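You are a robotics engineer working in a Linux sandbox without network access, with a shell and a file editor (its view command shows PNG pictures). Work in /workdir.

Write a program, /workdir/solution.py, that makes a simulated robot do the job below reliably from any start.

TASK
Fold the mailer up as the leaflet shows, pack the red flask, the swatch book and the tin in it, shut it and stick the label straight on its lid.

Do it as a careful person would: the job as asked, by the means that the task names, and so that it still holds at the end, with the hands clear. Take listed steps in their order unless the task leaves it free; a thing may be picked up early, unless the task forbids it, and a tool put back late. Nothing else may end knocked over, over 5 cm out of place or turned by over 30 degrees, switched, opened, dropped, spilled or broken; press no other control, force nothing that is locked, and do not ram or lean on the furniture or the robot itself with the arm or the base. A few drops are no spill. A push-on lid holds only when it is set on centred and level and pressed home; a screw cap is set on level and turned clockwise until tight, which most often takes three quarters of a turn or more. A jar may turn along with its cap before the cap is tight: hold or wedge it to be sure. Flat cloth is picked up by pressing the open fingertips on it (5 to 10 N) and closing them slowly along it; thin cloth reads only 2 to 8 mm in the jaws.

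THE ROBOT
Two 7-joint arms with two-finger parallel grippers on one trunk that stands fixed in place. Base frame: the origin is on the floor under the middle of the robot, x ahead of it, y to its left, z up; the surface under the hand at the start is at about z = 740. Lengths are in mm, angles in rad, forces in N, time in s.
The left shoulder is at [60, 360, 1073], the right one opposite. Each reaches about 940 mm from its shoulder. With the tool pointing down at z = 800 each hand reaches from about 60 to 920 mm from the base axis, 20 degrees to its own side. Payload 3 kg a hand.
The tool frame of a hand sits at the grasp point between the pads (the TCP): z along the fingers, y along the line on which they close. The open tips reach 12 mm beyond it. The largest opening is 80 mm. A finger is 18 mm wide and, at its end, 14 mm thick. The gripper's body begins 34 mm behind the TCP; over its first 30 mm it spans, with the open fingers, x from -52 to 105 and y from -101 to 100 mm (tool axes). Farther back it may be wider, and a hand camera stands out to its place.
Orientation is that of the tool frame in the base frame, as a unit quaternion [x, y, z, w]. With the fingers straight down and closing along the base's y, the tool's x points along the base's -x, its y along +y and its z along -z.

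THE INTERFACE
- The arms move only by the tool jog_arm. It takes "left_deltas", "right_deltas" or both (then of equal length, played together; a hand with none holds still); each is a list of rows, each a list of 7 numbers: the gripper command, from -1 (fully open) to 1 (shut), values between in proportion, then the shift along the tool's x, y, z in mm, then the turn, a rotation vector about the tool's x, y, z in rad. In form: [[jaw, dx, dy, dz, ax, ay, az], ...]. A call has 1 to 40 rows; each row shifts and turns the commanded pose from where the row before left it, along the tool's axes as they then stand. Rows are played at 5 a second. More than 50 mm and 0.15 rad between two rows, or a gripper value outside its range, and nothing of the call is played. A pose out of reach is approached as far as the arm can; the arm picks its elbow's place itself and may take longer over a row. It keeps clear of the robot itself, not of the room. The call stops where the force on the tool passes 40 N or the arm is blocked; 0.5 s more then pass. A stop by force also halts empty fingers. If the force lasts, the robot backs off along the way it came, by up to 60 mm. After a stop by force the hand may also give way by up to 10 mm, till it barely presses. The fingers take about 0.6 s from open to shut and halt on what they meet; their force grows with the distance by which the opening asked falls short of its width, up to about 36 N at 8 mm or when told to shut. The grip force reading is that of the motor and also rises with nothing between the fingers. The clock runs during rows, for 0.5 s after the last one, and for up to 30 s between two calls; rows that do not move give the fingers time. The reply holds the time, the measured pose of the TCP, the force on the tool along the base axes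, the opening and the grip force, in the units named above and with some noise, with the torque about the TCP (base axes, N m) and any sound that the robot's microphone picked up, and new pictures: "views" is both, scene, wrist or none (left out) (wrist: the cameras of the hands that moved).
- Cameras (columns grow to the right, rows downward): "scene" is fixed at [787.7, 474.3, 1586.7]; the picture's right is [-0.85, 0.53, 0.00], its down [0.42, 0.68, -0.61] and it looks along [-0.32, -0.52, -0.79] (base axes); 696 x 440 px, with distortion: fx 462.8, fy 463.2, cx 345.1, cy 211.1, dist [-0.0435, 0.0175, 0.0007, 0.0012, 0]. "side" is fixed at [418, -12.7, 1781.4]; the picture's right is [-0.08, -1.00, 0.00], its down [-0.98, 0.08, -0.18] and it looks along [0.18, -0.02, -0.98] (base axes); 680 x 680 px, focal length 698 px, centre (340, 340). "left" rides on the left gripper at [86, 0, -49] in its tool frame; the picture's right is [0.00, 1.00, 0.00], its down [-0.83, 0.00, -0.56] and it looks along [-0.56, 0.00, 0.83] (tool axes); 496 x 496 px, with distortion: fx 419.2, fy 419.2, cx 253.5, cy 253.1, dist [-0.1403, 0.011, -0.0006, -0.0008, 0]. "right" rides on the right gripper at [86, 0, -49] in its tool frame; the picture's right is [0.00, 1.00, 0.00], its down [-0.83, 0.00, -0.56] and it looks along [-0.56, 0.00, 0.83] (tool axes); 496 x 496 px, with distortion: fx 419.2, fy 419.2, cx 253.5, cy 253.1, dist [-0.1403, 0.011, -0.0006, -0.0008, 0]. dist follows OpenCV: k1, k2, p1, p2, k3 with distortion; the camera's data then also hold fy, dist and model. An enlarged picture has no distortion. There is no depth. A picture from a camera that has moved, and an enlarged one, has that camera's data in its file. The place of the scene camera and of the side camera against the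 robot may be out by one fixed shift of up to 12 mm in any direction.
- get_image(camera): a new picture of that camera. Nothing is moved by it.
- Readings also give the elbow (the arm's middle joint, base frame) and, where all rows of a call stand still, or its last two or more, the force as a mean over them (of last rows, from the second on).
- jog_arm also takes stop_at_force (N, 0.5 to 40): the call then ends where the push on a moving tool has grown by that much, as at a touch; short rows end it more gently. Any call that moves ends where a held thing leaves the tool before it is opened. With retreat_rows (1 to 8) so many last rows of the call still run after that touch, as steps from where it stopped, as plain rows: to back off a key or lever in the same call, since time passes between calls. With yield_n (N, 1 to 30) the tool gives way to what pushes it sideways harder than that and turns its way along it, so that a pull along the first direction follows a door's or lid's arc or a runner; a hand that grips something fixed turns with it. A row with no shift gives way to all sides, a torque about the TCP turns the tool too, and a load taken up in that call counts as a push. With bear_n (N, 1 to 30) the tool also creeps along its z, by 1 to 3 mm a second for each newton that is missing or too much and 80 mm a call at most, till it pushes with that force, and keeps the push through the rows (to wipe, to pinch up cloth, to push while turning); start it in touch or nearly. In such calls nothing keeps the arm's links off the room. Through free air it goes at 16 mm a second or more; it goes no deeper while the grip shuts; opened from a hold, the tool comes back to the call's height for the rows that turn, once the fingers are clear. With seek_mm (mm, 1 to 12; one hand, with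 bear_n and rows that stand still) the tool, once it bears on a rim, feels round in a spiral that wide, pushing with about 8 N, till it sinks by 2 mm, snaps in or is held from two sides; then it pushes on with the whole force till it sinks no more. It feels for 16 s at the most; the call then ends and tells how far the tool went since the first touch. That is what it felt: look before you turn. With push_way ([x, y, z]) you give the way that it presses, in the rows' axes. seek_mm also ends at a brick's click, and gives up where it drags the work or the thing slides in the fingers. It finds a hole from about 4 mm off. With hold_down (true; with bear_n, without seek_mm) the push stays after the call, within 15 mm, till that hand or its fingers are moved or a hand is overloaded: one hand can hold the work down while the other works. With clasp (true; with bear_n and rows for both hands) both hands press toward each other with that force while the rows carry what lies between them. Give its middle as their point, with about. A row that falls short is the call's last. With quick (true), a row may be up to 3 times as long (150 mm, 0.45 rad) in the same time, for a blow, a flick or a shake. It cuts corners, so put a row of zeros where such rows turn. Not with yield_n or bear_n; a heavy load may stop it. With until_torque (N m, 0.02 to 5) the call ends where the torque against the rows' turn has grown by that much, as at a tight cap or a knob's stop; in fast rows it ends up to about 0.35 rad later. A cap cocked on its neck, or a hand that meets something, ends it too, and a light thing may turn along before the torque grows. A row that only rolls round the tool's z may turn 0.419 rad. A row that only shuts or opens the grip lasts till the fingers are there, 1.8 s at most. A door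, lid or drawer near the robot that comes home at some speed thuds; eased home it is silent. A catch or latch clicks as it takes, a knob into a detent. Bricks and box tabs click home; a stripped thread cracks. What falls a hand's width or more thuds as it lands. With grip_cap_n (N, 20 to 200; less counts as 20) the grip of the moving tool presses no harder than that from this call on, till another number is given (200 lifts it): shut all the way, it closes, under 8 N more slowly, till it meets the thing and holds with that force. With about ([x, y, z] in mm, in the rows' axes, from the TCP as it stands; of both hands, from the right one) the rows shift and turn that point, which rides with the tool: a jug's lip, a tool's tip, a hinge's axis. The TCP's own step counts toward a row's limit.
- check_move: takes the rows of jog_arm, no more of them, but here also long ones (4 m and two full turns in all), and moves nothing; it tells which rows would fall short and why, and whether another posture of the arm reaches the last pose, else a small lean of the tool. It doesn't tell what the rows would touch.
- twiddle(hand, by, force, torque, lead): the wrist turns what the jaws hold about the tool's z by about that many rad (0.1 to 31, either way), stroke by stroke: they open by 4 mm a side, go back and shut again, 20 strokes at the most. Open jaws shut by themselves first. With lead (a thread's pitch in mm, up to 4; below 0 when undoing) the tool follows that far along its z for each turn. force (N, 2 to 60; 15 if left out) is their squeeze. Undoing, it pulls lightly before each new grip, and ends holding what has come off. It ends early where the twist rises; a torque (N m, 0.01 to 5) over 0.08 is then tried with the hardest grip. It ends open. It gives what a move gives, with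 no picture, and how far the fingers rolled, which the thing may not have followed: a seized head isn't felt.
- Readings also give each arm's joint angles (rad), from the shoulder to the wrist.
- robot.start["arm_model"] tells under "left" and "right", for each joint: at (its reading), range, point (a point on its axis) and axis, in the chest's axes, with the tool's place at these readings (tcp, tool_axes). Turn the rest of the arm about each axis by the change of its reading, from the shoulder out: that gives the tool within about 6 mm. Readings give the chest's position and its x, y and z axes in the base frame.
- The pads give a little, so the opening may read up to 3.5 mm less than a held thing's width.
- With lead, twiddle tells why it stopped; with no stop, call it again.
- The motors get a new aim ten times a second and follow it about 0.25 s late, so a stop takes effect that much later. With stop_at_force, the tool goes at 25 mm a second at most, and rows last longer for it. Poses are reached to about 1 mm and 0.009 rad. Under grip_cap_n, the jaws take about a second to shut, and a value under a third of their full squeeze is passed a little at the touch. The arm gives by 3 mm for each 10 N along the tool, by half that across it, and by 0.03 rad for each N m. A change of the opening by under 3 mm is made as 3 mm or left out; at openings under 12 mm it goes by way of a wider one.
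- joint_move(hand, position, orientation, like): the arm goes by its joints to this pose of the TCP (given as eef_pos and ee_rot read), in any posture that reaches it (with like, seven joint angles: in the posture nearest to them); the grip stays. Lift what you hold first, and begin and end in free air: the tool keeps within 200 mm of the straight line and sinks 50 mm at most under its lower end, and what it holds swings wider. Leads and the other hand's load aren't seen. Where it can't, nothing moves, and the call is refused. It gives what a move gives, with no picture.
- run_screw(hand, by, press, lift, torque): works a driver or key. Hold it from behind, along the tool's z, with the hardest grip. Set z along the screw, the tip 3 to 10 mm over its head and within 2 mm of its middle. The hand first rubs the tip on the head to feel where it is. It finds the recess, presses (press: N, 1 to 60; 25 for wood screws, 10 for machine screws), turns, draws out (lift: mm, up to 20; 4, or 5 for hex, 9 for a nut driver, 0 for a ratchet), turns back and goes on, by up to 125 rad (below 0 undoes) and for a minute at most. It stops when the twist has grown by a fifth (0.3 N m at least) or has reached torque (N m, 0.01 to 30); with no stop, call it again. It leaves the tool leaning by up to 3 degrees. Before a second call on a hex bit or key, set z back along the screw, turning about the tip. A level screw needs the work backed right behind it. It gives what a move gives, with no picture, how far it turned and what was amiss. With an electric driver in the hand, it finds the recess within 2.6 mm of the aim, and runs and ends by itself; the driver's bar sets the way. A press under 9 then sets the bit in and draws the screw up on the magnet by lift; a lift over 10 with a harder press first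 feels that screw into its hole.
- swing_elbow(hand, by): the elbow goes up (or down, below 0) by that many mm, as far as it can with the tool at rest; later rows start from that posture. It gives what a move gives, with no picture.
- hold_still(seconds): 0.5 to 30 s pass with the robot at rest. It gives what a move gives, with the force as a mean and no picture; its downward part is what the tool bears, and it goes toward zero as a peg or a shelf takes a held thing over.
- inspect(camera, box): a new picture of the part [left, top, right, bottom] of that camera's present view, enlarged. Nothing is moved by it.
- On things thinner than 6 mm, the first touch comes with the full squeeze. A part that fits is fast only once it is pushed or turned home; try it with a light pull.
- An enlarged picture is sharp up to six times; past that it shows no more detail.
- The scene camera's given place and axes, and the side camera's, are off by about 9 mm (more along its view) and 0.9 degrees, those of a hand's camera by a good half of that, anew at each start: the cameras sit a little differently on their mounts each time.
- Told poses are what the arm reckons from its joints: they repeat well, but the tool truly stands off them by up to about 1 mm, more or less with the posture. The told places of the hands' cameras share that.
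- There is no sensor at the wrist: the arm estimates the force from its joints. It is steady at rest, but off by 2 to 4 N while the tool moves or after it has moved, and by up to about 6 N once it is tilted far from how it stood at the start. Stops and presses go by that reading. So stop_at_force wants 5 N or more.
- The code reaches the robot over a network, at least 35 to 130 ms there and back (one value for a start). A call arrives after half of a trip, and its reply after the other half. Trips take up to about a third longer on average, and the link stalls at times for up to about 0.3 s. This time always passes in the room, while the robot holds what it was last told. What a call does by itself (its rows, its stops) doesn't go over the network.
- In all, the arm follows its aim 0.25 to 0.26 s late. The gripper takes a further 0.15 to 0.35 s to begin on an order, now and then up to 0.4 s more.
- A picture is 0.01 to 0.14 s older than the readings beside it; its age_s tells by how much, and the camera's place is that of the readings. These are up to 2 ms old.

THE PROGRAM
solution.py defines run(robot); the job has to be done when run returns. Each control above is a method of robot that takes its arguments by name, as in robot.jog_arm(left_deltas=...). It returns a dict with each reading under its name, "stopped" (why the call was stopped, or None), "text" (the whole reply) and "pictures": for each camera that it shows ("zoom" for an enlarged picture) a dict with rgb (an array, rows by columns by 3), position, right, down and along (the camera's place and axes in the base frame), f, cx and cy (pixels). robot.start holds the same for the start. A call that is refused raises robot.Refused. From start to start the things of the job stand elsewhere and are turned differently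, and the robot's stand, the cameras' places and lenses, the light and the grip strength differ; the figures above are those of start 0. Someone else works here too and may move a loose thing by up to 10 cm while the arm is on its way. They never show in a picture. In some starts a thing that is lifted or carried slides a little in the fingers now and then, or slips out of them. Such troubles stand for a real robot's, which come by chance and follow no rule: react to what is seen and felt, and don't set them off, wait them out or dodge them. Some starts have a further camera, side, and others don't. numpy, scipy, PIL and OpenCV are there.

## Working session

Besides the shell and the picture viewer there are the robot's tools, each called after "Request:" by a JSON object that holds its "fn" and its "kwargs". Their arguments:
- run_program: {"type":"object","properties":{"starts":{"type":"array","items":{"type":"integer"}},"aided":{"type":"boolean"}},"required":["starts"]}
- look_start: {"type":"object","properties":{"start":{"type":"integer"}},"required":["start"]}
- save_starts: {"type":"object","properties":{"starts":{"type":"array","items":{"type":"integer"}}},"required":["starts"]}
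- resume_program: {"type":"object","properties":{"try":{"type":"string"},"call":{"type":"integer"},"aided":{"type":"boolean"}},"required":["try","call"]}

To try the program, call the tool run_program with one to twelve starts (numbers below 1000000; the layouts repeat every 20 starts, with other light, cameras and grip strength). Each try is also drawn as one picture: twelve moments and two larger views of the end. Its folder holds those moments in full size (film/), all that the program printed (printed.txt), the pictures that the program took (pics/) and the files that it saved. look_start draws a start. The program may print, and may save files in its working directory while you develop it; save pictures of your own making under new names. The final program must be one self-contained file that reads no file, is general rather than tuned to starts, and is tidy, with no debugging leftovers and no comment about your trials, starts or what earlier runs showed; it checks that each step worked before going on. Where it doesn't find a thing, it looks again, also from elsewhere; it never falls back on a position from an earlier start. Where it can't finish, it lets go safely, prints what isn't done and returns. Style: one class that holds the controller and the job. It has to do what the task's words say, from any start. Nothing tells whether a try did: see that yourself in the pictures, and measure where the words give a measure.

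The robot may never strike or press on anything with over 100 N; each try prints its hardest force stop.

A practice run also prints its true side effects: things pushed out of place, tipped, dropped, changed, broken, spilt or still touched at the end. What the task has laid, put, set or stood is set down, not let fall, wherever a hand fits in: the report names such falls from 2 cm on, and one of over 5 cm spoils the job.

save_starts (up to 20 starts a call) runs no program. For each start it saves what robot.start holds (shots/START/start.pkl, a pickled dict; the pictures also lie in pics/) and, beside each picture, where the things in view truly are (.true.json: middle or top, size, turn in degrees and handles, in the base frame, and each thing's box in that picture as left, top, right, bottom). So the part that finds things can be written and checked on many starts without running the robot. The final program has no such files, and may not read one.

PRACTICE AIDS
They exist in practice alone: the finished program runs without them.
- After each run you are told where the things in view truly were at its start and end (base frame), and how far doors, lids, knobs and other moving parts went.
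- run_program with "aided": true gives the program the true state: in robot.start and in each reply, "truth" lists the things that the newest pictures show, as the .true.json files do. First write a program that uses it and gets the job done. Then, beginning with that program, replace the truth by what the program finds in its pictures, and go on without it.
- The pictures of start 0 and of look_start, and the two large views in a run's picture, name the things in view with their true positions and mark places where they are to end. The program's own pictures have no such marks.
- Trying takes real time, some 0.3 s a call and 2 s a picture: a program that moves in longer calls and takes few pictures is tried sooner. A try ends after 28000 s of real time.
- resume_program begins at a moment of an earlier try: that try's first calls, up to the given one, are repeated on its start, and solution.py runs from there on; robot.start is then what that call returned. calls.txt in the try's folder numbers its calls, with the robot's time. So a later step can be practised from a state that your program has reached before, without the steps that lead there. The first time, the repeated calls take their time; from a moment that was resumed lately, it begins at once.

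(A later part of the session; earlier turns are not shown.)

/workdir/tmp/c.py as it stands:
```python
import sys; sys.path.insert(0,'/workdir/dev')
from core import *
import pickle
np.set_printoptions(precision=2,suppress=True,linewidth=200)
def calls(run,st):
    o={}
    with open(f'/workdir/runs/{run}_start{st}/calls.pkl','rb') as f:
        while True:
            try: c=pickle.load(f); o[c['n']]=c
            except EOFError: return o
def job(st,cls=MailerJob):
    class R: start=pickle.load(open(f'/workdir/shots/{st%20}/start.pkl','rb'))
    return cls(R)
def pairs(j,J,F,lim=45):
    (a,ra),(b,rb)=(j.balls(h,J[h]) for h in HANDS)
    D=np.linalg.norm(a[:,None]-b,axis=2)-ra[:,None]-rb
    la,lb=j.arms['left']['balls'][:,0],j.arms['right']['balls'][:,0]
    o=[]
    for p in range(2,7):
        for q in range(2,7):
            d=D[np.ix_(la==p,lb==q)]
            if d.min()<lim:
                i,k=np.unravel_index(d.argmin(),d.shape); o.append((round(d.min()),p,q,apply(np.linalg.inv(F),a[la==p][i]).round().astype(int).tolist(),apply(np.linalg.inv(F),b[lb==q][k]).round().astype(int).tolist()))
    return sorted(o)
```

```bash
cd /workdir; grep "^\[2\(2[6-9]\|3[0-9]\|4[0-3]\)\]" runs/087_start1/trace.txt | cut -c1-190 | sed 's/lbe=.. //; s/lfe=.. //; s/li=-1. //; s/tu=4 //; s/err.*gap/g/'; echo; grep "^\[2\(6[2-9]\|7[0-5]\)\]" runs/087_start7/trace.txt | cut -c1-190 | sed 's/lbe=.. //; s/lfe=.. //; s/li=-1. //; s/tu=4 //; s/err.*gap/g/'; cd tmp; cat > k4.py <<'E'
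from c import *
for st in (18,5,0,1,7):
    C=calls('087',st); row=[]; T0=None
    for n in sorted(C):
        c=C[n]
        if c['fn']=='feel':
            h=[k for k in c['args']][0][:-7]; R=c['args'][h+'_deltas']; T=C[n-1]['tools'][h]
            d=T[:3,:3]@np.sum([r[1:4] for r in R],axis=0); m=c['tools'][h][:3,3]-T[:3,3]
            row.append('%.1f'%(m@d/np.linalg.norm(d)))
        elif row: print(st,n,h[0],' '.join(row)); row=[]
E
python3 k4.py
```

```text
[226] t=576 roll_in:1449 l:[-57 -58  36] F[-1  0 33] o2 r:[81  2 68] F[ 3 -1  2] o56 | rbe=100 rl=13 rt=66 rwa=90 ba=75 rfe=90 fr=87 g 70
[227] t=578 roll_in:1449 l:[-57 -58  36] F[-2  0 34] o2 r:[80  2 57] F[0 1 3] o50 | rbe=95 rl=37 rt=65 rwa=88 ba=76 rfe=89 fr=87 g 63
[228] t=579 roll_in:1449 l:[-57 -58  36] F[-2  0 34] o2 r:[76  1 49] F[1 0 2] o42 | rbe=92 rl=65 rt=59 rwa=88 ba=77 rfe=89 fr=87 g 39
[229] t=581 roll_in:1449 l:[-57 -58  36] F[-1  0 34] o2 r:[78  2 44] F[ 2 -1  5] o33 | rbe=92 rl=90 rt=52 rwa=90 ba=77 rfe=90 fr=87 g 24
[230] t=582 roll_in:1449 l:[-57 -58  36] F[-1  0 34] o2 r:[82  2 40] F[1 1 7] o28 | rbe=91 rl=107 rt=47 rwa=90 ba=78 rfe=90 fr=87 g 23
[231] t=584 roll_in:1449 l:[-57 -58  36] F[-1  0 33] o2 r:[84  3 39] F[-1  0  7] o23 | rbe=89 rl=111 rt=48 rwa=89 ba=79 rfe=89 fr=87 g 28
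[232] t=586 roll_in:1449 l:[-57 -58  36] F[-1  0 34] o2 r:[86  2 38] F[-1  0  6] o17 | rbe=89 rl=114 rt=52 rwa=90 ba=80 rfe=90 fr=87 g 34
[233] t=588 roll_in:1449 l:[-57 -58  36] F[-1  1  2] o2 r:[89  3 35] F[ 2 -1  5] o10 | rbe=90 rl=123 rt=54 rwa=90 ba=81 rfe=90 fr=87 g 42
[234] t=589 roll_in:1449 l:[-57 -58  37] F[-1 -1  4] o2 r:[90  2 35] F[2 3 4] o9 | rbe=90 rl=122 rt=57 rwa=90 ba=81 rfe=90 fr=87 g 40
[235] t=590 roll_in:1449 l:[-57 -58  36] F[-2 -2  2] o2 r:[90  0 35] F[1 2 5] o10 | rbe=90 rl=121 rt=58 rwa=90 ba=81 rfe=90 fr=87 g 42
[236] t=592 latch:1457 l:[-57 -58  36] F[-4  0  1] o2 r:[89  1 35] F[ 6  2 11] o9 | rbe=90 rl=120 rt=60 rwa=90 ba=81 rfe=90 fr=87 g 39
[237] t=595 latch:1460 l:[-57 -58  36] F[-5 -1  2] o2 r:[89  1 27] F[ 4  2 10] o9 | rbe=90 rl=119 rt=60 rwa=90 ba=82 rfe=90 fr=87 g 39
[238] t=596 latch:1460 l:[-57 -58  36] F[-5  0  1] o2 r:[89  1 26] F[ 5 -2 20] o9 | rbe=90 rl=118 rt=62 rwa=90 ba=82 rfe=90 fr=87 g 39
[239] t=598 latch:1460 l:[-57 -58  36] F[-4  0  2] o2 r:[89  1 26] F[ 7 -4 26] o9 | rbe=90 rl=115 rt=65 rwa=90 ba=82 rfe=90 fr=87 g 38
[240] t=599 latch:1460 l:[-58 -58  36] F[-4 -1  3] o2 r:[89  1 26] F[ 9 -6 33] o9 | rbe=90 rl=112 rt=68 rwa=90 ba=82 rfe=90 fr=87 g 39
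[241] t=600 latch:1460 l:[-58 -58  36] F[-4 -1  3] o2 r:[89  1 25] F[ 9 -7 35] o9 | rbe=90 rl=109 rt=71 rwa=90 ba=83 rfe=90 fr=87 g 39
[242] t=602 latch:1461 l:[-57 -58  36] F[-4 -2  3] o2 r:[90  0 26] F[ 2  3 -2] o9 | rbe=90 rl=108 rt=72 rwa=90 ba=83 rfe=90 fr=87 g 40
[243] t=604 latch:1462 l:[-57 -58  36] F[-1 -1  3] o2 r:[88 -1 27] F[ 0  1 -1] o30 | rbe=89 rl=102 rt=62 rwa=89 ba=83 rfe=89 fr=87 g 37

[262] t=688 roll_in:1449 l:[-55 -58  36] F[-2 -1  8] o3 r:[78  0 50] F[-1 -2  3] o41 | rfe=89 fr=87 ba=78 rbe=90 rwa=87 rt=66 rl=58 g 32
[263] t=689 roll_in:1449 l:[-55 -58  36] F[-2 -1  8] o3 r:[80  0 44] F[ 0 -1  5] o32 | rfe=89 fr=87 ba=79 rbe=90 rwa=89 rt=61 rl=84 g 18
[264] t=691 roll_in:1449 l:[-55 -58  36] F[-3 -2  9] o3 r:[82 -1 38] F[0 0 4] o28 | rfe=89 fr=87 ba=80 rbe=89 rwa=89 rt=55 rl=101 g 16
[265] t=692 roll_in:1449 l:[-55 -58  36] F[-2 -1  8] o3 r:[85  0 37] F[-1 -1  4] o21 | rfe=89 fr=87 ba=80 rbe=89 rwa=89 rt=57 rl=108 g 22
[266] t=694 roll_in:1449 l:[-55 -58  36] F[-3 -1  8] o3 r:[88 -1 35] F[-1 -2  1] o16 | rfe=90 fr=87 ba=81 rbe=90 rwa=90 rt=54 rl=117 g 28
[267] t=696 roll_in:1449 l:[-54 -58  36] F[-2 -1  9] o3 r:[91  0 34] F[-2 -1  1] o10 | rfe=90 fr=87 ba=81 rbe=90 rwa=90 rt=57 rl=121 g 35
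[268] t=697 roll_in:1449 l:[-54 -58  36] F[-2 -1  9] o3 r:[91  0 34] F[-4 -1  1] o10 | rfe=90 fr=87 ba=81 rbe=90 rwa=90 rt=57 rl=122 g 35
[269] t=698 latch:1457 l:[-54 -58  36] F[-1  0  8] o3 r:[91  0 34] F[ 1 -4  8] o9 | rfe=90 fr=87 ba=81 rbe=90 rwa=90 rt=60 rl=120 g 32
[270] t=701 latch:1460 l:[-54 -58  36] F[-1  0  8] o3 r:[91  1 30] F[ 2 -5 18] o9 | rfe=90 fr=87 ba=82 rbe=90 rwa=90 rt=61 rl=119 g 31
[271] t=702 latch:1460 l:[-54 -58  36] F[-1  0  7] o3 r:[91  2 27] F[ 3 -4 20] o9 | rfe=90 fr=87 ba=82 rbe=90 rwa=90 rt=61 rl=118 g 32
[272] t=704 latch:1460 l:[-54 -58  36] F[-2  0  8] o3 r:[90  2 26] F[ 5 -6 26] o9 | rfe=90 fr=87 ba=82 rbe=90 rwa=90 rt=62 rl=117 g 33
[273] t=705 latch:1460 l:[-54 -58  36] F[-2  1  7] o3 r:[90  2 26] F[ 6 -9 33] o9 | rfe=90 fr=87 ba=82 rbe=90 rwa=90 rt=65 rl=115 g 33
[274] t=706 latch:1460 l:[-54 -58  36] F[-2  1  7] o3 r:[90  2 26] F[ 7 -9 35] o9 | rfe=90 fr=87 ba=82 rbe=90 rwa=90 rt=67 rl=113 g 33
[275] t=708 latch:1461 l:[-54 -58  36] F[-3 -2  8] o3 r:[91  1 26] F[1 1 1] o9 | rfe=90 fr=87 ba=82 rbe=90 rwa=90 rt=68 rl=112 g 32
18 36 l 4.4 0.9 1.3 0.7 0.6 0.3 0.2
18 42 l 4.0 0.6 1.0 0.3 0.3
18 84 r 3.2 1.1 0.9 1.0 0.6 0.1 0.0
18 88 r 3.8 0.8 -0.1
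18 127 r 4.4 0.8 0.9 1.0 0.7 0.8 0.0
18 134 r 4.0 1.3 0.3 1.6 0.1 0.1
5 38 r 3.1 0.9 1.6 1.1 0.8 0.2 0.3 0.2
5 47 r 4.9 0.7 0.6 1.2 1.0 1.1 0.2 0.9
5 127 l 4.1 0.7 1.5 0.7 0.1 0.0
5 134 l 4.0 0.7 1.6 0.0 0.4 0.2
0 36 l 3.5 0.8 1.5 0.5 1.6 0.4 -0.2
0 45 l 4.4 0.9 0.9 1.2 0.8 0.6 0.4 0.3
0 86 l 3.5 1.1 1.1 0.9 0.0 0.0
0 94 l 3.9 1.0 1.3 1.4 -0.1 0.1 -0.0
1 36 r 3.8 1.5 0.9 0.9 0.8 0.2 0.3
1 43 r 4.3 1.1 1.2 -0.1 0.6 0.4
1 113 l 3.4 0.7 1.3 0.8 0.1 0.0
1 120 l 3.5 1.1 1.0 0.8 0.6 0.1
7 37 r 4.2 0.8 1.3 0.8 1.3 0.9 0.2 0.1
7 45 r 4.0 0.8 1.0 0.9 0.7 0.4 0.6
7 130 l 3.4 1.3 0.4 1.1 0.1 0.0
7 139 l 3.8 1.4 1.0 -0.1 1.7 0.9 0.1 0.1
```

```bash
cd /workdir; ls; wc -l src/*.py; cat dev/mk; cat src/10_head.py src/15_const.py src/20_geom.py
```

```text
dev
log.txt
pics
runs
shots
solution.py
src
start0
tmp
   28 src/10_head.py
   29 src/15_const.py
   74 src/20_geom.py
   68 src/30_model.py
   51 src/35_things.py
   52 src/40_zones.py
  155 src/45_poses.py
  264 src/50_motion.py
  187 src/60_see.py
   87 src/65_things.py
   93 src/70_plan.py
  144 src/75_items.py
  239 src/80_fold.py
  152 src/85_close.py
   65 src/90_job.py
 1688 total
#!/bin/bash
cat /workdir/src/*.py > /workdir/dev/core.py
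"""Folds a roll-end mailer, packs three things in it, shuts it and labels it.

Lengths are in mm and angles in degrees.  The mailer's frame lies on the table under the middle
of its floor, with X to the right and Y toward the lid.
"""
import contextlib
import itertools

import cv2
import numpy as np
from scipy import ndimage
from scipy.spatial import cKDTree
from scipy.spatial.transform import Rotation

HANDS = ("left", "right")
OTHER = {"left": "right", "right": "left"}
SIDE = {"left": -1, "right": 1}        # the side of the mailer, along its X, where a hand works
TABLE = 740.0
TRAVEL_HEIGHT = TABLE + 265            # fingertips pass over the open lid from here up
ROBOT_FRONT = 178                      # nearer to the robot than this, fingertips keep off the table's level
JOINT_SPARE = (0.03, 0.03, 0.03, 0.65, 0.03, 0.03, 0.03)    # rad kept from each joint's lower end
CAMERA_AT = (86, 0, -49)               # hand camera in the tool frame
CAMERA_TILT = 34.26                    # angle between its view and the fingers
CANVAS = 560                           # pixels across a picture once it is freed of distortion
CARD = 3.0                             # thickness of the mailer's card
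CARD_HUE = 0.21                        # its excess of red over blue, as a share of both
TIP = 12                               # the fingertips reach this far beyond the tool's origin

# Rods (end, end, radius) that fill a hand, in the tool frame.
HAND_RODS = [((0, -72, -62), (0, 72, -62), 31), ((88, 0, -62), (30, 0, -90), 20),
             ((0, -65, -125), (0, 65, -125), 26), ((0, 0, 0), (0, 0, -40), 14)]


def box_outline(x0, x1, y0, y1):
    return [(x0, y0), (x1, y0), (x1, y1), (x0, y1)]


# The mailer's panels: parent, a point of the crease, the way out from the crease, and the outline.
PANELS = {
    "floor": (None, (0, 0), (0, 1), box_outline(-93.25, 93.25, -56.5, 56.5)),
    "front": ("floor", (0, -56.5), (0, -1), box_outline(-90.5, 90.5, -111.5, -56.5)),
    "back": ("floor", (0, 56.5), (0, 1), box_outline(-90.5, 90.5, 56.5, 111.5)),
    "lid": ("back", (0, 111.5), (0, 1), box_outline(-82.5, 82.5, 111.5, 221)),
    "tuck": ("lid", (0, 221), (0, 1), [(-77.5, 221), (77.5, 221), (77.5, 251), (72.2, 263.7),
                                       (59.5, 269.5), (-59.5, 269.5), (-72.2, 263.7), (-77.5, 251)]),
}
EAR = [(90.5, 59), (142.5, 59), (142.5, 93), (118, 107.6), (90.5, 109.5)]
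WING = [(82.5, 114), (95, 118), (108, 127.5), (121, 147), (128, 162), (128, 199), (82.5, 214)]
for _hand, _s in SIDE.items():
    for _name, _parent, _x, _flip, _outline in (
            ("wing", "lid", 82.5, 1, WING), ("front ear", "front", 90.5, -1, EAR),
            ("back ear", "back", 90.5, 1, EAR), ("wall", "floor", 93.25, 1, box_outline(93.25, 148.3, -58, 58)),
            ("top", _hand + " wall", 148.3, 1, box_outline(148.3, 155.2, -54, 54)),
            ("lining", _hand + " top", 155.2, 1, [(155.2, -54), (208.5, -50.5), (208.5, 50.5), (155.2, 54)])):
        PANELS[f"{_hand} {_name}"] = (_parent, (_s * _x, 0), (_s, 0),
                                      [(_s * x, _flip * y) for x, y in _outline])


def vec(*values):
    return np.array(values, float)


def sin(degrees):
    return np.sin(np.radians(degrees))


def cos(degrees):
    return np.cos(np.radians(degrees))


def wrap(degrees):
    return (degrees + 180) % 360 - 180


def heading(v):
    return np.degrees(np.arctan2(v[1], v[0]))


def spin(rotvec):
    return cv2.Rodrigues(np.asarray(rotvec, float))[0]


def rotvec(matrix):
    return Rotation.from_matrix(matrix).as_rotvec()


def turn(axis, degrees):
    return spin(np.radians(degrees) * np.eye(3)["xyz".index(axis)])


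def pose(point=(0, 0, 0), rotation=np.eye(3)):
    matrix = np.eye(4)
    matrix[:3, :3], matrix[:3, 3] = rotation, point
    return matrix


def on_table(x, y, yaw):
    return pose((x, y, TABLE), turn("z", yaw))


def raised(frame, height):
    return pose((0, 0, height)) @ frame


def apply(frame, points):
    return np.asarray(points, float) @ frame[:3, :3].T + frame[:3, 3]


def upright(yaw, lean=0):
    """The tool pointing down with its camera toward yaw; a lean above 0 raises the camera."""
    return turn("z", yaw) @ turn("x", 180) @ turn("y", lean)


def viewpoint(target, yaw, slant, distance):
    """The tool pose whose camera looks at target from the side yaw, slant off the vertical."""
    rotation = upright(yaw, CAMERA_TILT - slant)
    ahead = vec(*CAMERA_AT) + distance * vec(-sin(CAMERA_TILT), 0, cos(CAMERA_TILT))
    return pose(np.asarray(target) - rotation @ ahead, rotation)


def between(start, end, part):
    swing = rotvec(start[:3, :3].T @ end[:3, :3])
    return pose(start[:3, 3] + part * (end[:3, 3] - start[:3, 3]),
                start[:3, :3] @ spin(part * swing))


def ramp(keys, counts):
    """Steps from each tuple of numbers to the next; the first tuple itself is left out."""
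    keys = np.array(keys, float)
    return [k for a, b, n in zip(keys, keys[1:], counts) for k in np.linspace(a, b, n + 1)[1:]]
```

```bash
cd /workdir; cat src/45_poses.py src/50_motion.py
```

```text
# ---------------------------------------------------------------------- poses in the mailer's frame

LID_CHAIN = ((56.5, 1.5), (55, 109.5, 48))             # back wall, lid and tuck, seen along X
SIDE_CHAIN = ((93.2, 1.5), (55, 7, 53))                # outer wall, its top and lining, seen along Y
OPEN_LID = pose((0, 57.3, 56.5), turn("x", -13))       # the lid at rest on the finished walls


def on_chain(chain, angles, distance):
    """The point that far along a chain of panels, and the normal of the outer face there."""
    point, slope = vec(*chain[0]), 0
    for length, angle in zip(chain[1], angles):
        slope += angle
        point = point + min(length, distance) * vec(cos(slope), sin(slope))
        distance -= length
        if distance <= 1e-6:
            break
    return point, vec(sin(slope), -cos(slope))


def toward(side):
    """The yaw of the mailer's X on that side."""
    return 90 - 90 * side


def touching(point, rotation, part):
    """The pose that brings a part of the tool to a point."""
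    return pose(np.asarray(point, float) - rotation @ np.asarray(part, float), rotation)


def floor_press(x, y, z, yaw, lean):
    return pose((x, y, z), upright(yaw, -lean))


def front_finger(x, rotation, y, z):
    """The open hand with the lowest outer corner of its rear finger at x, y and z."""
    tip = touching((x, y, z), rotation, (0, 54 * np.sign(rotation[1, 1]), TIP))
    return raised(tip, 9 * abs(rotation[2, 0]))


def tuck_edge(side, back, lid, tuck, squeeze):
    """The shut fingers' side against the free edge of the tuck."""
    (y, z), normal = on_chain(LID_CHAIN, (back, lid, tuck), 212.5)
    return pose((0, y + 1.5 * normal[0] + 14 - squeeze, z - 1.5 + TIP), upright(toward(side)))


def behind_lid(y, z, lean=28):
    """The shut fingers' tip at y and z, leaning away from the box."""
    return touching((0, y, z), upright(90, -lean), (-7, 0, TIP))


def lid_swing(angle, radius=None):
    """The shut fingers under the tuck, at an angle round the foot of the back wall."""
    radius = radius or np.interp(angle, (6, 25, 60, 90, 105), (210, 209, 206, 200, 198))
    return behind_lid(56.5 + radius * cos(angle) - 18 * sin(20), 1.5 + radius * sin(angle) - 18 * cos(20), 20)


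def back_push(angle):
    point, normal = on_chain(LID_CHAIN, (angle,), 45)
    return behind_lid(*(point + 1.5 * normal), np.interp(angle, (90, 160), (28, 24)))


def back_hold(y, z):
    return floor_press(0, y, z, -90, 24)


def wall_grip(side, y, z, x=55):
    """Astride the front wall, leaning out to that side."""
    return pose((side * x, y, z), turn("x", 2.5) @ upright(toward(side), -18))


def inner_finger(side, point, opening, forward=0, outward=0):
    """The camera to the front, and the tip of the finger that is nearer the middle at a point."""
    rotation = turn("y", side * outward) @ upright(-90, -forward)
    return touching(vec(side, 1, 1) * point, rotation, (0, side * (opening / 2 + 7), TIP)), opening


def ear_push(side, end, wall, angle, gap=0, radius=None):
    """A fingertip on the outside of the ear at the front (end -1) or back (end 1) wall."""
    radius = radius or np.interp(angle, (40, 70), (42, 37))
    forward, outward = (30, np.interp(angle, (10, 70), (12, 0))) if end > 0 else (0, 0)
    off = 1.5 + gap + 9 * abs(cos(angle)) + 12 * sin(angle) + forward / 3 * max(0, cos(angle))
    point = (vec(90.5, end * (56.5 + 42 * cos(wall)), 29) + radius * vec(cos(angle), -end * sin(angle), 0)
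             + off * vec(sin(angle), end * cos(angle), 0))
    return inner_finger(side, point, 80, forward, outward)


def flap_edge(side, wall, squeeze, outward):
    """The shut fingers' side against the free edge of a straight side flap."""
    point, normal = on_chain(SIDE_CHAIN, (wall, 0, 0), 115)
    x, z = (point + 1.5 * normal + (10 - squeeze) * vec(cos(outward), -sin(outward))
            - 18 * vec(sin(outward), cos(outward)))
    return inner_finger(side, (x, 0, z), 0, 0, outward)


def flap_face(side, wall, top, lining, along, opening):
    """The inner fingertip on the outer face of the lining."""
    point, normal = on_chain(SIDE_CHAIN, (wall, top, lining), 62 + along)
    x, z = point + 1.5 * normal + 7 * vec(cos(22), -sin(22))
    return inner_finger(side, (x, 0, z), opening, 0, 22)


def flap_pinch(side, x, z, opening, outward):
    """The jaws over the rolled side, with the outer pad's tip at x and z."""
    x, z = vec(x, z) - (opening + 7) * vec(cos(outward), -sin(outward))
    return inner_finger(side, (x, 0, z), opening, 0, outward)


def level(side, point, tilt, part=(-9, 0, TIP)):
    """The hand coming from that side, tilted from the vertical, with its camera up."""
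    return touching(point, upright(toward(-side), tilt), part)


def tuck_grip(side, bend=0, above=0, x=5):
    return OPEN_LID @ pose((0, 0, 109.5), turn("x", bend)) @ pose((side * x, 0, 25 + above), upright(toward(side), -8))


def wing_push(side, angle, opening=40, gap=0, radius=36, tilt=75, height=68):
    """The front fingertip on the outside of a wing of the open lid."""
    x, y = (vec(82.5, 0) + radius * vec(cos(angle), -sin(angle))
            + (1.5 + gap + 7 * abs(cos(angle))) * vec(sin(angle), cos(angle)))
    return OPEN_LID @ level(side, (side * x, y + 7 + opening / 2, height), tilt, (9, 0, TIP)), opening


def tuck_push(angle, gap=0):
    """The front fingertip on the outside of the tuck."""
    point, normal = on_chain(LID_CHAIN, (90, -13, angle), 201.5)
    y, z = point + (1.5 + gap + 7 * abs(normal[0])) * normal
    return pose((-5, y + 37, z + TIP), upright(0)), 60


def lid_push(lid, along, opening, gap=0):
    """The rear fingertip on the outside of the lid."""
    point, normal = on_chain(LID_CHAIN, (90, lid), 55 + along)
    y, z = point + 1.5 * normal
    return pose((0, y + gap - opening / 2, z + TIP), upright(0)), opening


def lid_straddle(lid, tuck, opening):
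    """The rear fingertip on the lid and the front one on the tuck."""
    crease, normal = on_chain(LID_CHAIN, (90, lid, tuck), 164.501)
    tips = [lid_push(lid, along, opening) for along in np.arange(20, 105, 0.25)]
    return min(tips, key=lambda t: abs((t[0][1:3, 3] - (opening / 2, TIP) - crease) @ normal - 1.5))


def label_grip(side, slant, y, z, pitch, opening):
    """Coming from one side, with the label's free end at y and z on the lower pad.

    The frame is the label's, at its free end; the pads slope by pitch.
    """
    rotation = turn("x", -pitch) @ turn("z", side * slant) @ np.array([[-side, 0, 0], [0, 0, 1], [0, side, 0]])
    normal, down = vec(0, sin(pitch), cos(pitch)), vec(0, cos(pitch), -sin(pitch))
    point = vec(0, y, z) + normal * opening / 2 + down * (15 - TIP * cos(slant) - 9 * sin(slant))
    return pose(point, rotation), opening

class MailerJob:
    """The controller of both arms and the job itself."""

    tries = 4                                            # how often a step is tried

    def __init__(self, robot):
        self.robot = robot
        self.state = dict(robot.start)
        self.aim = {h: self.measured(h) for h in HANDS}
        self.jaws = {h: self.state[h + "_opening"] for h in HANDS}
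        self.arms = {h: self.build_arm(h) for h in HANDS}
        self.mount = {h: np.zeros(6) for h in HANDS}     # how each camera sits off its told place
        self.place = np.zeros(3)                         # x, y and yaw of the mailer
        self.angles = dict.fromkeys(CREASES, 0.0)
        self.tint = {}                                   # the table's colour in each camera
        self.things = {}                                 # x, y and yaw of what lies on the table
        self.last_hand, self.clicked, self.troubled = "left", False, False
        self.edge, self.room = None, None                # the table's front edge and its free room

    # ------------------------------------------------------------------ the arms

    def measured(self, hand):
        return pose(self.state[hand + "_eef_pos"],
                    Rotation.from_quat(self.state[hand + "_ee_rot"]).as_matrix())

    def joints(self, hand):
        return np.array(self.state[hand + "_joint angles"], float)

    def build_arm(self, hand):
        """Joint axes of an arm, and balls (link, middle, radius) that fill its links."""
        model, chest = self.robot.start["arm_model"][hand], vec(*self.state["chest position"])
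        points, axes = np.array(model["point"]) + chest, np.array(model["axis"], float)
        axes /= np.linalg.norm(axes, axis=1)[:, None]
        tool = pose(np.array(model["tcp"]) + chest, spin(rotvec(np.array(model["tool_axes"]).T)))
        inward, forward, up = SIDE[hand] * axes[5], SIDE[hand] * axes[4], -tool[:3, 2]
        wrist, flange = points[4], points[6]
        rods = [(2, points[0], points[2], 62),
                (3, points[3] - 45 * axes[3], points[3] + 45 * axes[3], 60),
                (4, wrist - 384 * forward, wrist - 230 * forward, 56),
                (4, wrist - 220 * forward + 30 * inward, wrist + 80 * inward, 50),
                (5, wrist, flange + 107 * up, 50), (5, flange + 112 * up, flange + 20 * up, 46)]
        rods += [(6, apply(tool, a), apply(tool, b), radius) for a, b, radius in HAND_RODS]
        balls = np.array([(link, *middle, radius) for link, a, b, radius in rods for middle in
                          np.linspace(a, b, int(np.linalg.norm(b - a) / 20) + 2)])
        return {"rest": np.array(model["at"]), "range": np.array(model["range"]),
                "points": points, "axes": axes, "tool": tool, "balls": balls}

    def links(self, hand, joints):
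        """How far each link is moved from where the arm's model has it."""
        arm, frame, frames = self.arms[hand], np.eye(4), []
        for point, axis, angle in zip(arm["points"], arm["axes"], joints - arm["rest"]):
            rotation = spin(axis * angle)
            frame = frame @ pose(point - rotation @ point, rotation)
            frames.append(frame)
        return np.array(frames)

    def balls(self, hand, joints):
        balls = self.arms[hand]["balls"]
        frames = self.links(hand, joints)[balls[:, 0].astype(int)]
        return np.einsum("nij,nj->ni", frames[:, :3, :3], balls[:, 1:4]) + frames[:, :3, 3], balls[:, 4]

    def arm_gap(self, joints):
        (a, ra), (b, rb) = (self.balls(h, joints[h]) for h in HANDS)
        return (np.linalg.norm(a[:, None] - b, axis=2) - ra[:, None] - rb).min()

    def follow(self, hand, path, joints):
        """The joint angles after a path of nearby poses, or None where a joint comes near its end."""
        arm = self.arms[hand]
        for goal in path:
            for _ in range(15):
                frames = self.links(hand, joints)
                tool = frames[-1] @ arm["tool"]
                error = np.r_[(goal[:3, 3] - tool[:3, 3]) / 300, rotvec(goal[:3, :3] @ tool[:3, :3].T)]
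                if np.abs(error).max() < 0.01:
                    break
                axes = np.einsum("nij,nj->ni", frames[:, :3, :3], arm["axes"])
                points = np.einsum("nij,nj->ni", frames[:, :3, :3], arm["points"]) + frames[:, :3, 3]
                jacobian = np.vstack([np.cross(axes, tool[:3, 3] - points).T / 300, axes.T])
                step = jacobian.T @ np.linalg.solve(jacobian @ jacobian.T + 1e-4 * np.eye(6), error)
                joints = joints + step * min(1, 0.2 / np.abs(step).max())
            else:
                return None
            if np.any((joints < arm["range"][:, 0] + JOINT_SPARE) | (joints > arm["range"][:, 1] - 0.03)):
                return None
        return joints

    # ------------------------------------------------------------------ moving

    def call(self, control, **arguments):
        reply = getattr(self.robot, control)(**arguments)
        self.state.update(reply)
        self.clicked |= any("heard" in line and "click" in line for line in reply.get("text", "").splitlines())
        return reply

    def rows(self, paths, mm, rad):
        """Cuts paths into rows.  A path lists poses or (pose, opening); paths run together."""
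        rows = {h: [] for h in paths}
        now = {h: (self.aim[h], self.jaws[h]) for h in paths}
        for index in range(max(map(len, paths.values()))):
            legs = {}
            for hand, path in paths.items():
                goal = path[min(index, len(path) - 1)]
                goal, opening = goal if isinstance(goal, tuple) else (goal, now[hand][1])
                start, before = now[hand]
                legs[hand] = (start[:3, :3], goal[:3, 3] - start[:3, 3],
                              rotvec(start[:3, :3].T @ goal[:3, :3]), before, opening)
                now[hand] = (goal, opening)
            count = int(max(max(np.linalg.norm(leg[1]) / mm, np.linalg.norm(leg[2]) / rad)
                            for leg in legs.values()) - 1e-6) + 1
            for hand, (rotation, shift, swing, before, opening) in legs.items():
                for k in range(count):
                    grip = 1 - (before + (opening - before) * (k + 1) / count) / 40
                    along = (rotation @ spin(swing * k / count)).T @ shift / count
                    rows[hand].append([float(v) for v in (np.clip(grip, -1, 1), *along, *swing / count)])
        return rows, now

    def move_both(self, paths, mm=40, rad=0.14, wait=0, loaded=False):
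        """Plays paths, mm and rad a row at the most; raises RuntimeError where they are cut short.

        Unless the hand is loaded, it goes on where card that was between the fingers slides out.
        """
        rows, ends = self.rows(paths, mm, rad)
        for hand in rows:
            rows[hand] += [[rows[hand][-1][0]] + [0.0] * 6] * wait
        for first in range(0, max(map(len, rows.values())), 40):
            reply = self.call("jog_arm", **{h + "_deltas": rows[h][first:first + 40] for h in rows})
            if reply["stopped"] or "out of reach" in reply["text"]:
                break
        trouble, self.last_hand = reply["stopped"], hand
        for hand, (goal, opening) in ends.items():
            self.aim[hand], self.jaws[hand] = goal, opening
            if self.distance(hand, goal) > 20:
                trouble = trouble or "a pose was out of reach"
        if not trouble:
            return
        for hand in HANDS if reply["stopped"] else rows:
            self.aim[hand] = self.measured(hand)
        if loaded or "left the tool" not in trouble:
            raise RuntimeError(trouble)
        done = int(np.argmin([sum(self.distance(h, path[min(k, len(path) - 1)]) for h, path in paths.items())
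                              for k in range(max(map(len, paths.values())))]))
        for hand, path in paths.items():
            goal = path[min(done, len(path) - 1)]
            self.jaws[hand] = goal[1] if isinstance(goal, tuple) else self.jaws[hand]
        self.move_both({h: path[min(done, len(path) - 1):] for h, path in paths.items()}, mm, rad, wait)

    def distance(self, hand, goal):
        goal = goal[0] if isinstance(goal, tuple) else goal
        return np.linalg.norm(self.measured(hand)[:3, 3] - goal[:3, 3])

    def move(self, hand, path=None, opening=None, frame=np.eye(4), **options):
        """Moves one hand along a path or to a pose; the jaws go to opening as it sets off."""
        path = [self.aim[hand]] if path is None else path if isinstance(path, list) else [path]
        if opening is not None:
            self.jaws[hand] = opening
        self.move_both({hand: [(frame @ p[0], p[1]) if isinstance(p, tuple) else frame @ p for p in path]},
                       **options)

    def work(self, hand, path, opening=None, **options):
        """Like move, with the poses in the mailer's frame."""
        self.move(hand, path, opening, on_table(*self.place), **options)

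    def grip(self, hand, opening):
        """Opens or shuts the jaws; returns how far apart they end."""
        self.move(hand, opening=opening, wait=4)
        return self.state[hand + "_opening"]

    def dwell(self, seconds):
        """Keeps a crease bent, so that it springs back less."""
        self.call("hold_still", seconds=seconds)

    def route(self, hand, start, goal):
        """A way up, across and down that turns the wrist the way its last joint allows."""
        def tilt_and_yaw(frame):
            fingers = frame[:3, 2]
            axis = np.cross((0, 0, -1), fingers)
            tilt = axis / (np.linalg.norm(axis) + 1e-9) * np.arccos(np.clip(-fingers[2], -1, 1))
            stop = heading(frame[:3, 3] - self.arms[hand]["points"][0]) + 45 * SIDE[hand]
            return np.r_[frame[:2, 3], max(frame[2, 3], TRAVEL_HEIGHT), tilt,
                         stop + (heading(spin(-tilt) @ frame[:3, 0]) - stop) % 360]

        def straight(a, b):
            count = int(np.linalg.norm(b[:3, 3] - a[:3, 3]) / 90) + 1
            return [between(a, b, (k + 1) / count) for k in range(count)]

        a, b = tilt_and_yaw(start), tilt_and_yaw(goal)
        count = int(np.linalg.norm((b - a) / vec(120, 120, 120, 0.4, 0.4, 0.4, 24))) + 1
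        across = [pose(k[:3], spin(k[3:6]) @ upright(k[6])) for k in np.linspace(a, b, count + 1)]
        return straight(start, across[0]) + across[1:] + straight(across[-1], goal)

    def travel(self, hand, goal, opening=None, loaded=False):
        """Goes to a pose by way of the travel height, and makes up for what the robot cut off on the way."""
        def arrived():
            error = np.linalg.inv(self.measured(hand)) @ goal
            return np.linalg.norm(error[:3, 3]) < 2.5 and np.linalg.norm(rotvec(error[:3, :3])) < 0.02

        self.move(hand, self.route(hand, self.aim[hand], goal), opening, mm=48, rad=0.145, loaded=loaded)
        if not arrived():
            self.dwell(0.5)
        if not arrived():
            self.aim[hand] = self.measured(hand)
            self.move(hand, goal, loaded=loaded)

    def feel(self, hand, start, way, reach=10):
        """How far a hand goes from a pose along a way, both in the mailer's frame, until it is held back."""
        direction, lags = turn("z", self.place[2]) @ way, []
        for distance in range(reach):
            self.work(hand, pose(distance * vec(*way)) @ start, mm=3, wait=1)
            lags.append((self.aim[hand] - self.measured(hand))[:3, 3] @ direction)
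            if lags[-1] - lags[0] > 1.3:
                return distance - (lags[-1] - lags[0])
        raise RuntimeError("nothing is felt where it is expected")

    def park(self, *hands):
        for hand in hands:
            if self.distance(hand, self.parked(hand)) > 20:
                self.travel(hand, self.parked(hand))

    @staticmethod
    def parked(hand):
        return pose((480, -500 * SIDE[hand], TABLE + 290), upright(180))

    def rehearse(self, *legs):
        """The least gap between the arms as each hand in turn travels to a path and follows it."""
        joints, tools, gap = {h: self.joints(h) for h in HANDS}, dict(self.aim), np.inf
        for hand, path in legs:
            for goal in self.route(hand, tools[hand], path[0]) + path[1:]:
                joints[hand], tools[hand] = self.follow(hand, [goal], joints[hand]), goal
                if joints[hand] is None:
                    return -np.inf
                gap = min(gap, self.arm_gap(joints))
        return gap

    def in_reach(self, *legs):
        """Whether the robot itself expects each hand in turn to travel to a path and follow it."""
        rows = {hand: [] for hand, _ in legs}
        for hand, path in legs:
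            way = self.route(hand, self.aim[hand], path[0])[::-len(legs)][::-1] + path[1:]
            moves = self.rows({hand: way}, 2000, 2)[0][hand]
            for other in rows:
                rows[other] += moves if other == hand else [[1 - self.jaws[other] / 40] + [0.0] * 6] * len(moves)
        try:
            return "fall short" not in self.robot.check_move(**{h + "_deltas": rows[h][:40] for h in rows})["text"]
        except self.robot.Refused:
            return True

    def withdraw(self):
        """Lets go and brings both hands clear, the one that moved last first."""
        hands = (self.last_hand, OTHER[self.last_hand])
        for hand in hands:
            if self.measured(hand)[2, 3] < TRAVEL_HEIGHT - 60:
                with contextlib.suppress(RuntimeError):
                    if self.state[hand + "_opening"] > 1.5:
                        self.grip(hand, min(80, self.state[hand + "_opening"] + 14))
                with contextlib.suppress(RuntimeError):
                    self.move(hand, self.aim[hand] @ pose((0, 0, -30)), mm=10)
        for hand in hands * 3:
            try:
                self.park(hand)
            except RuntimeError:
                away = (self.measured(hand) - self.measured(OTHER[hand]))[:3, 3] * (1, 1, 0)
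                with contextlib.suppress(RuntimeError):
                    self.move(hand, pose(40 * away / (np.linalg.norm(away) + 1)) @ self.aim[hand], mm=10)
```

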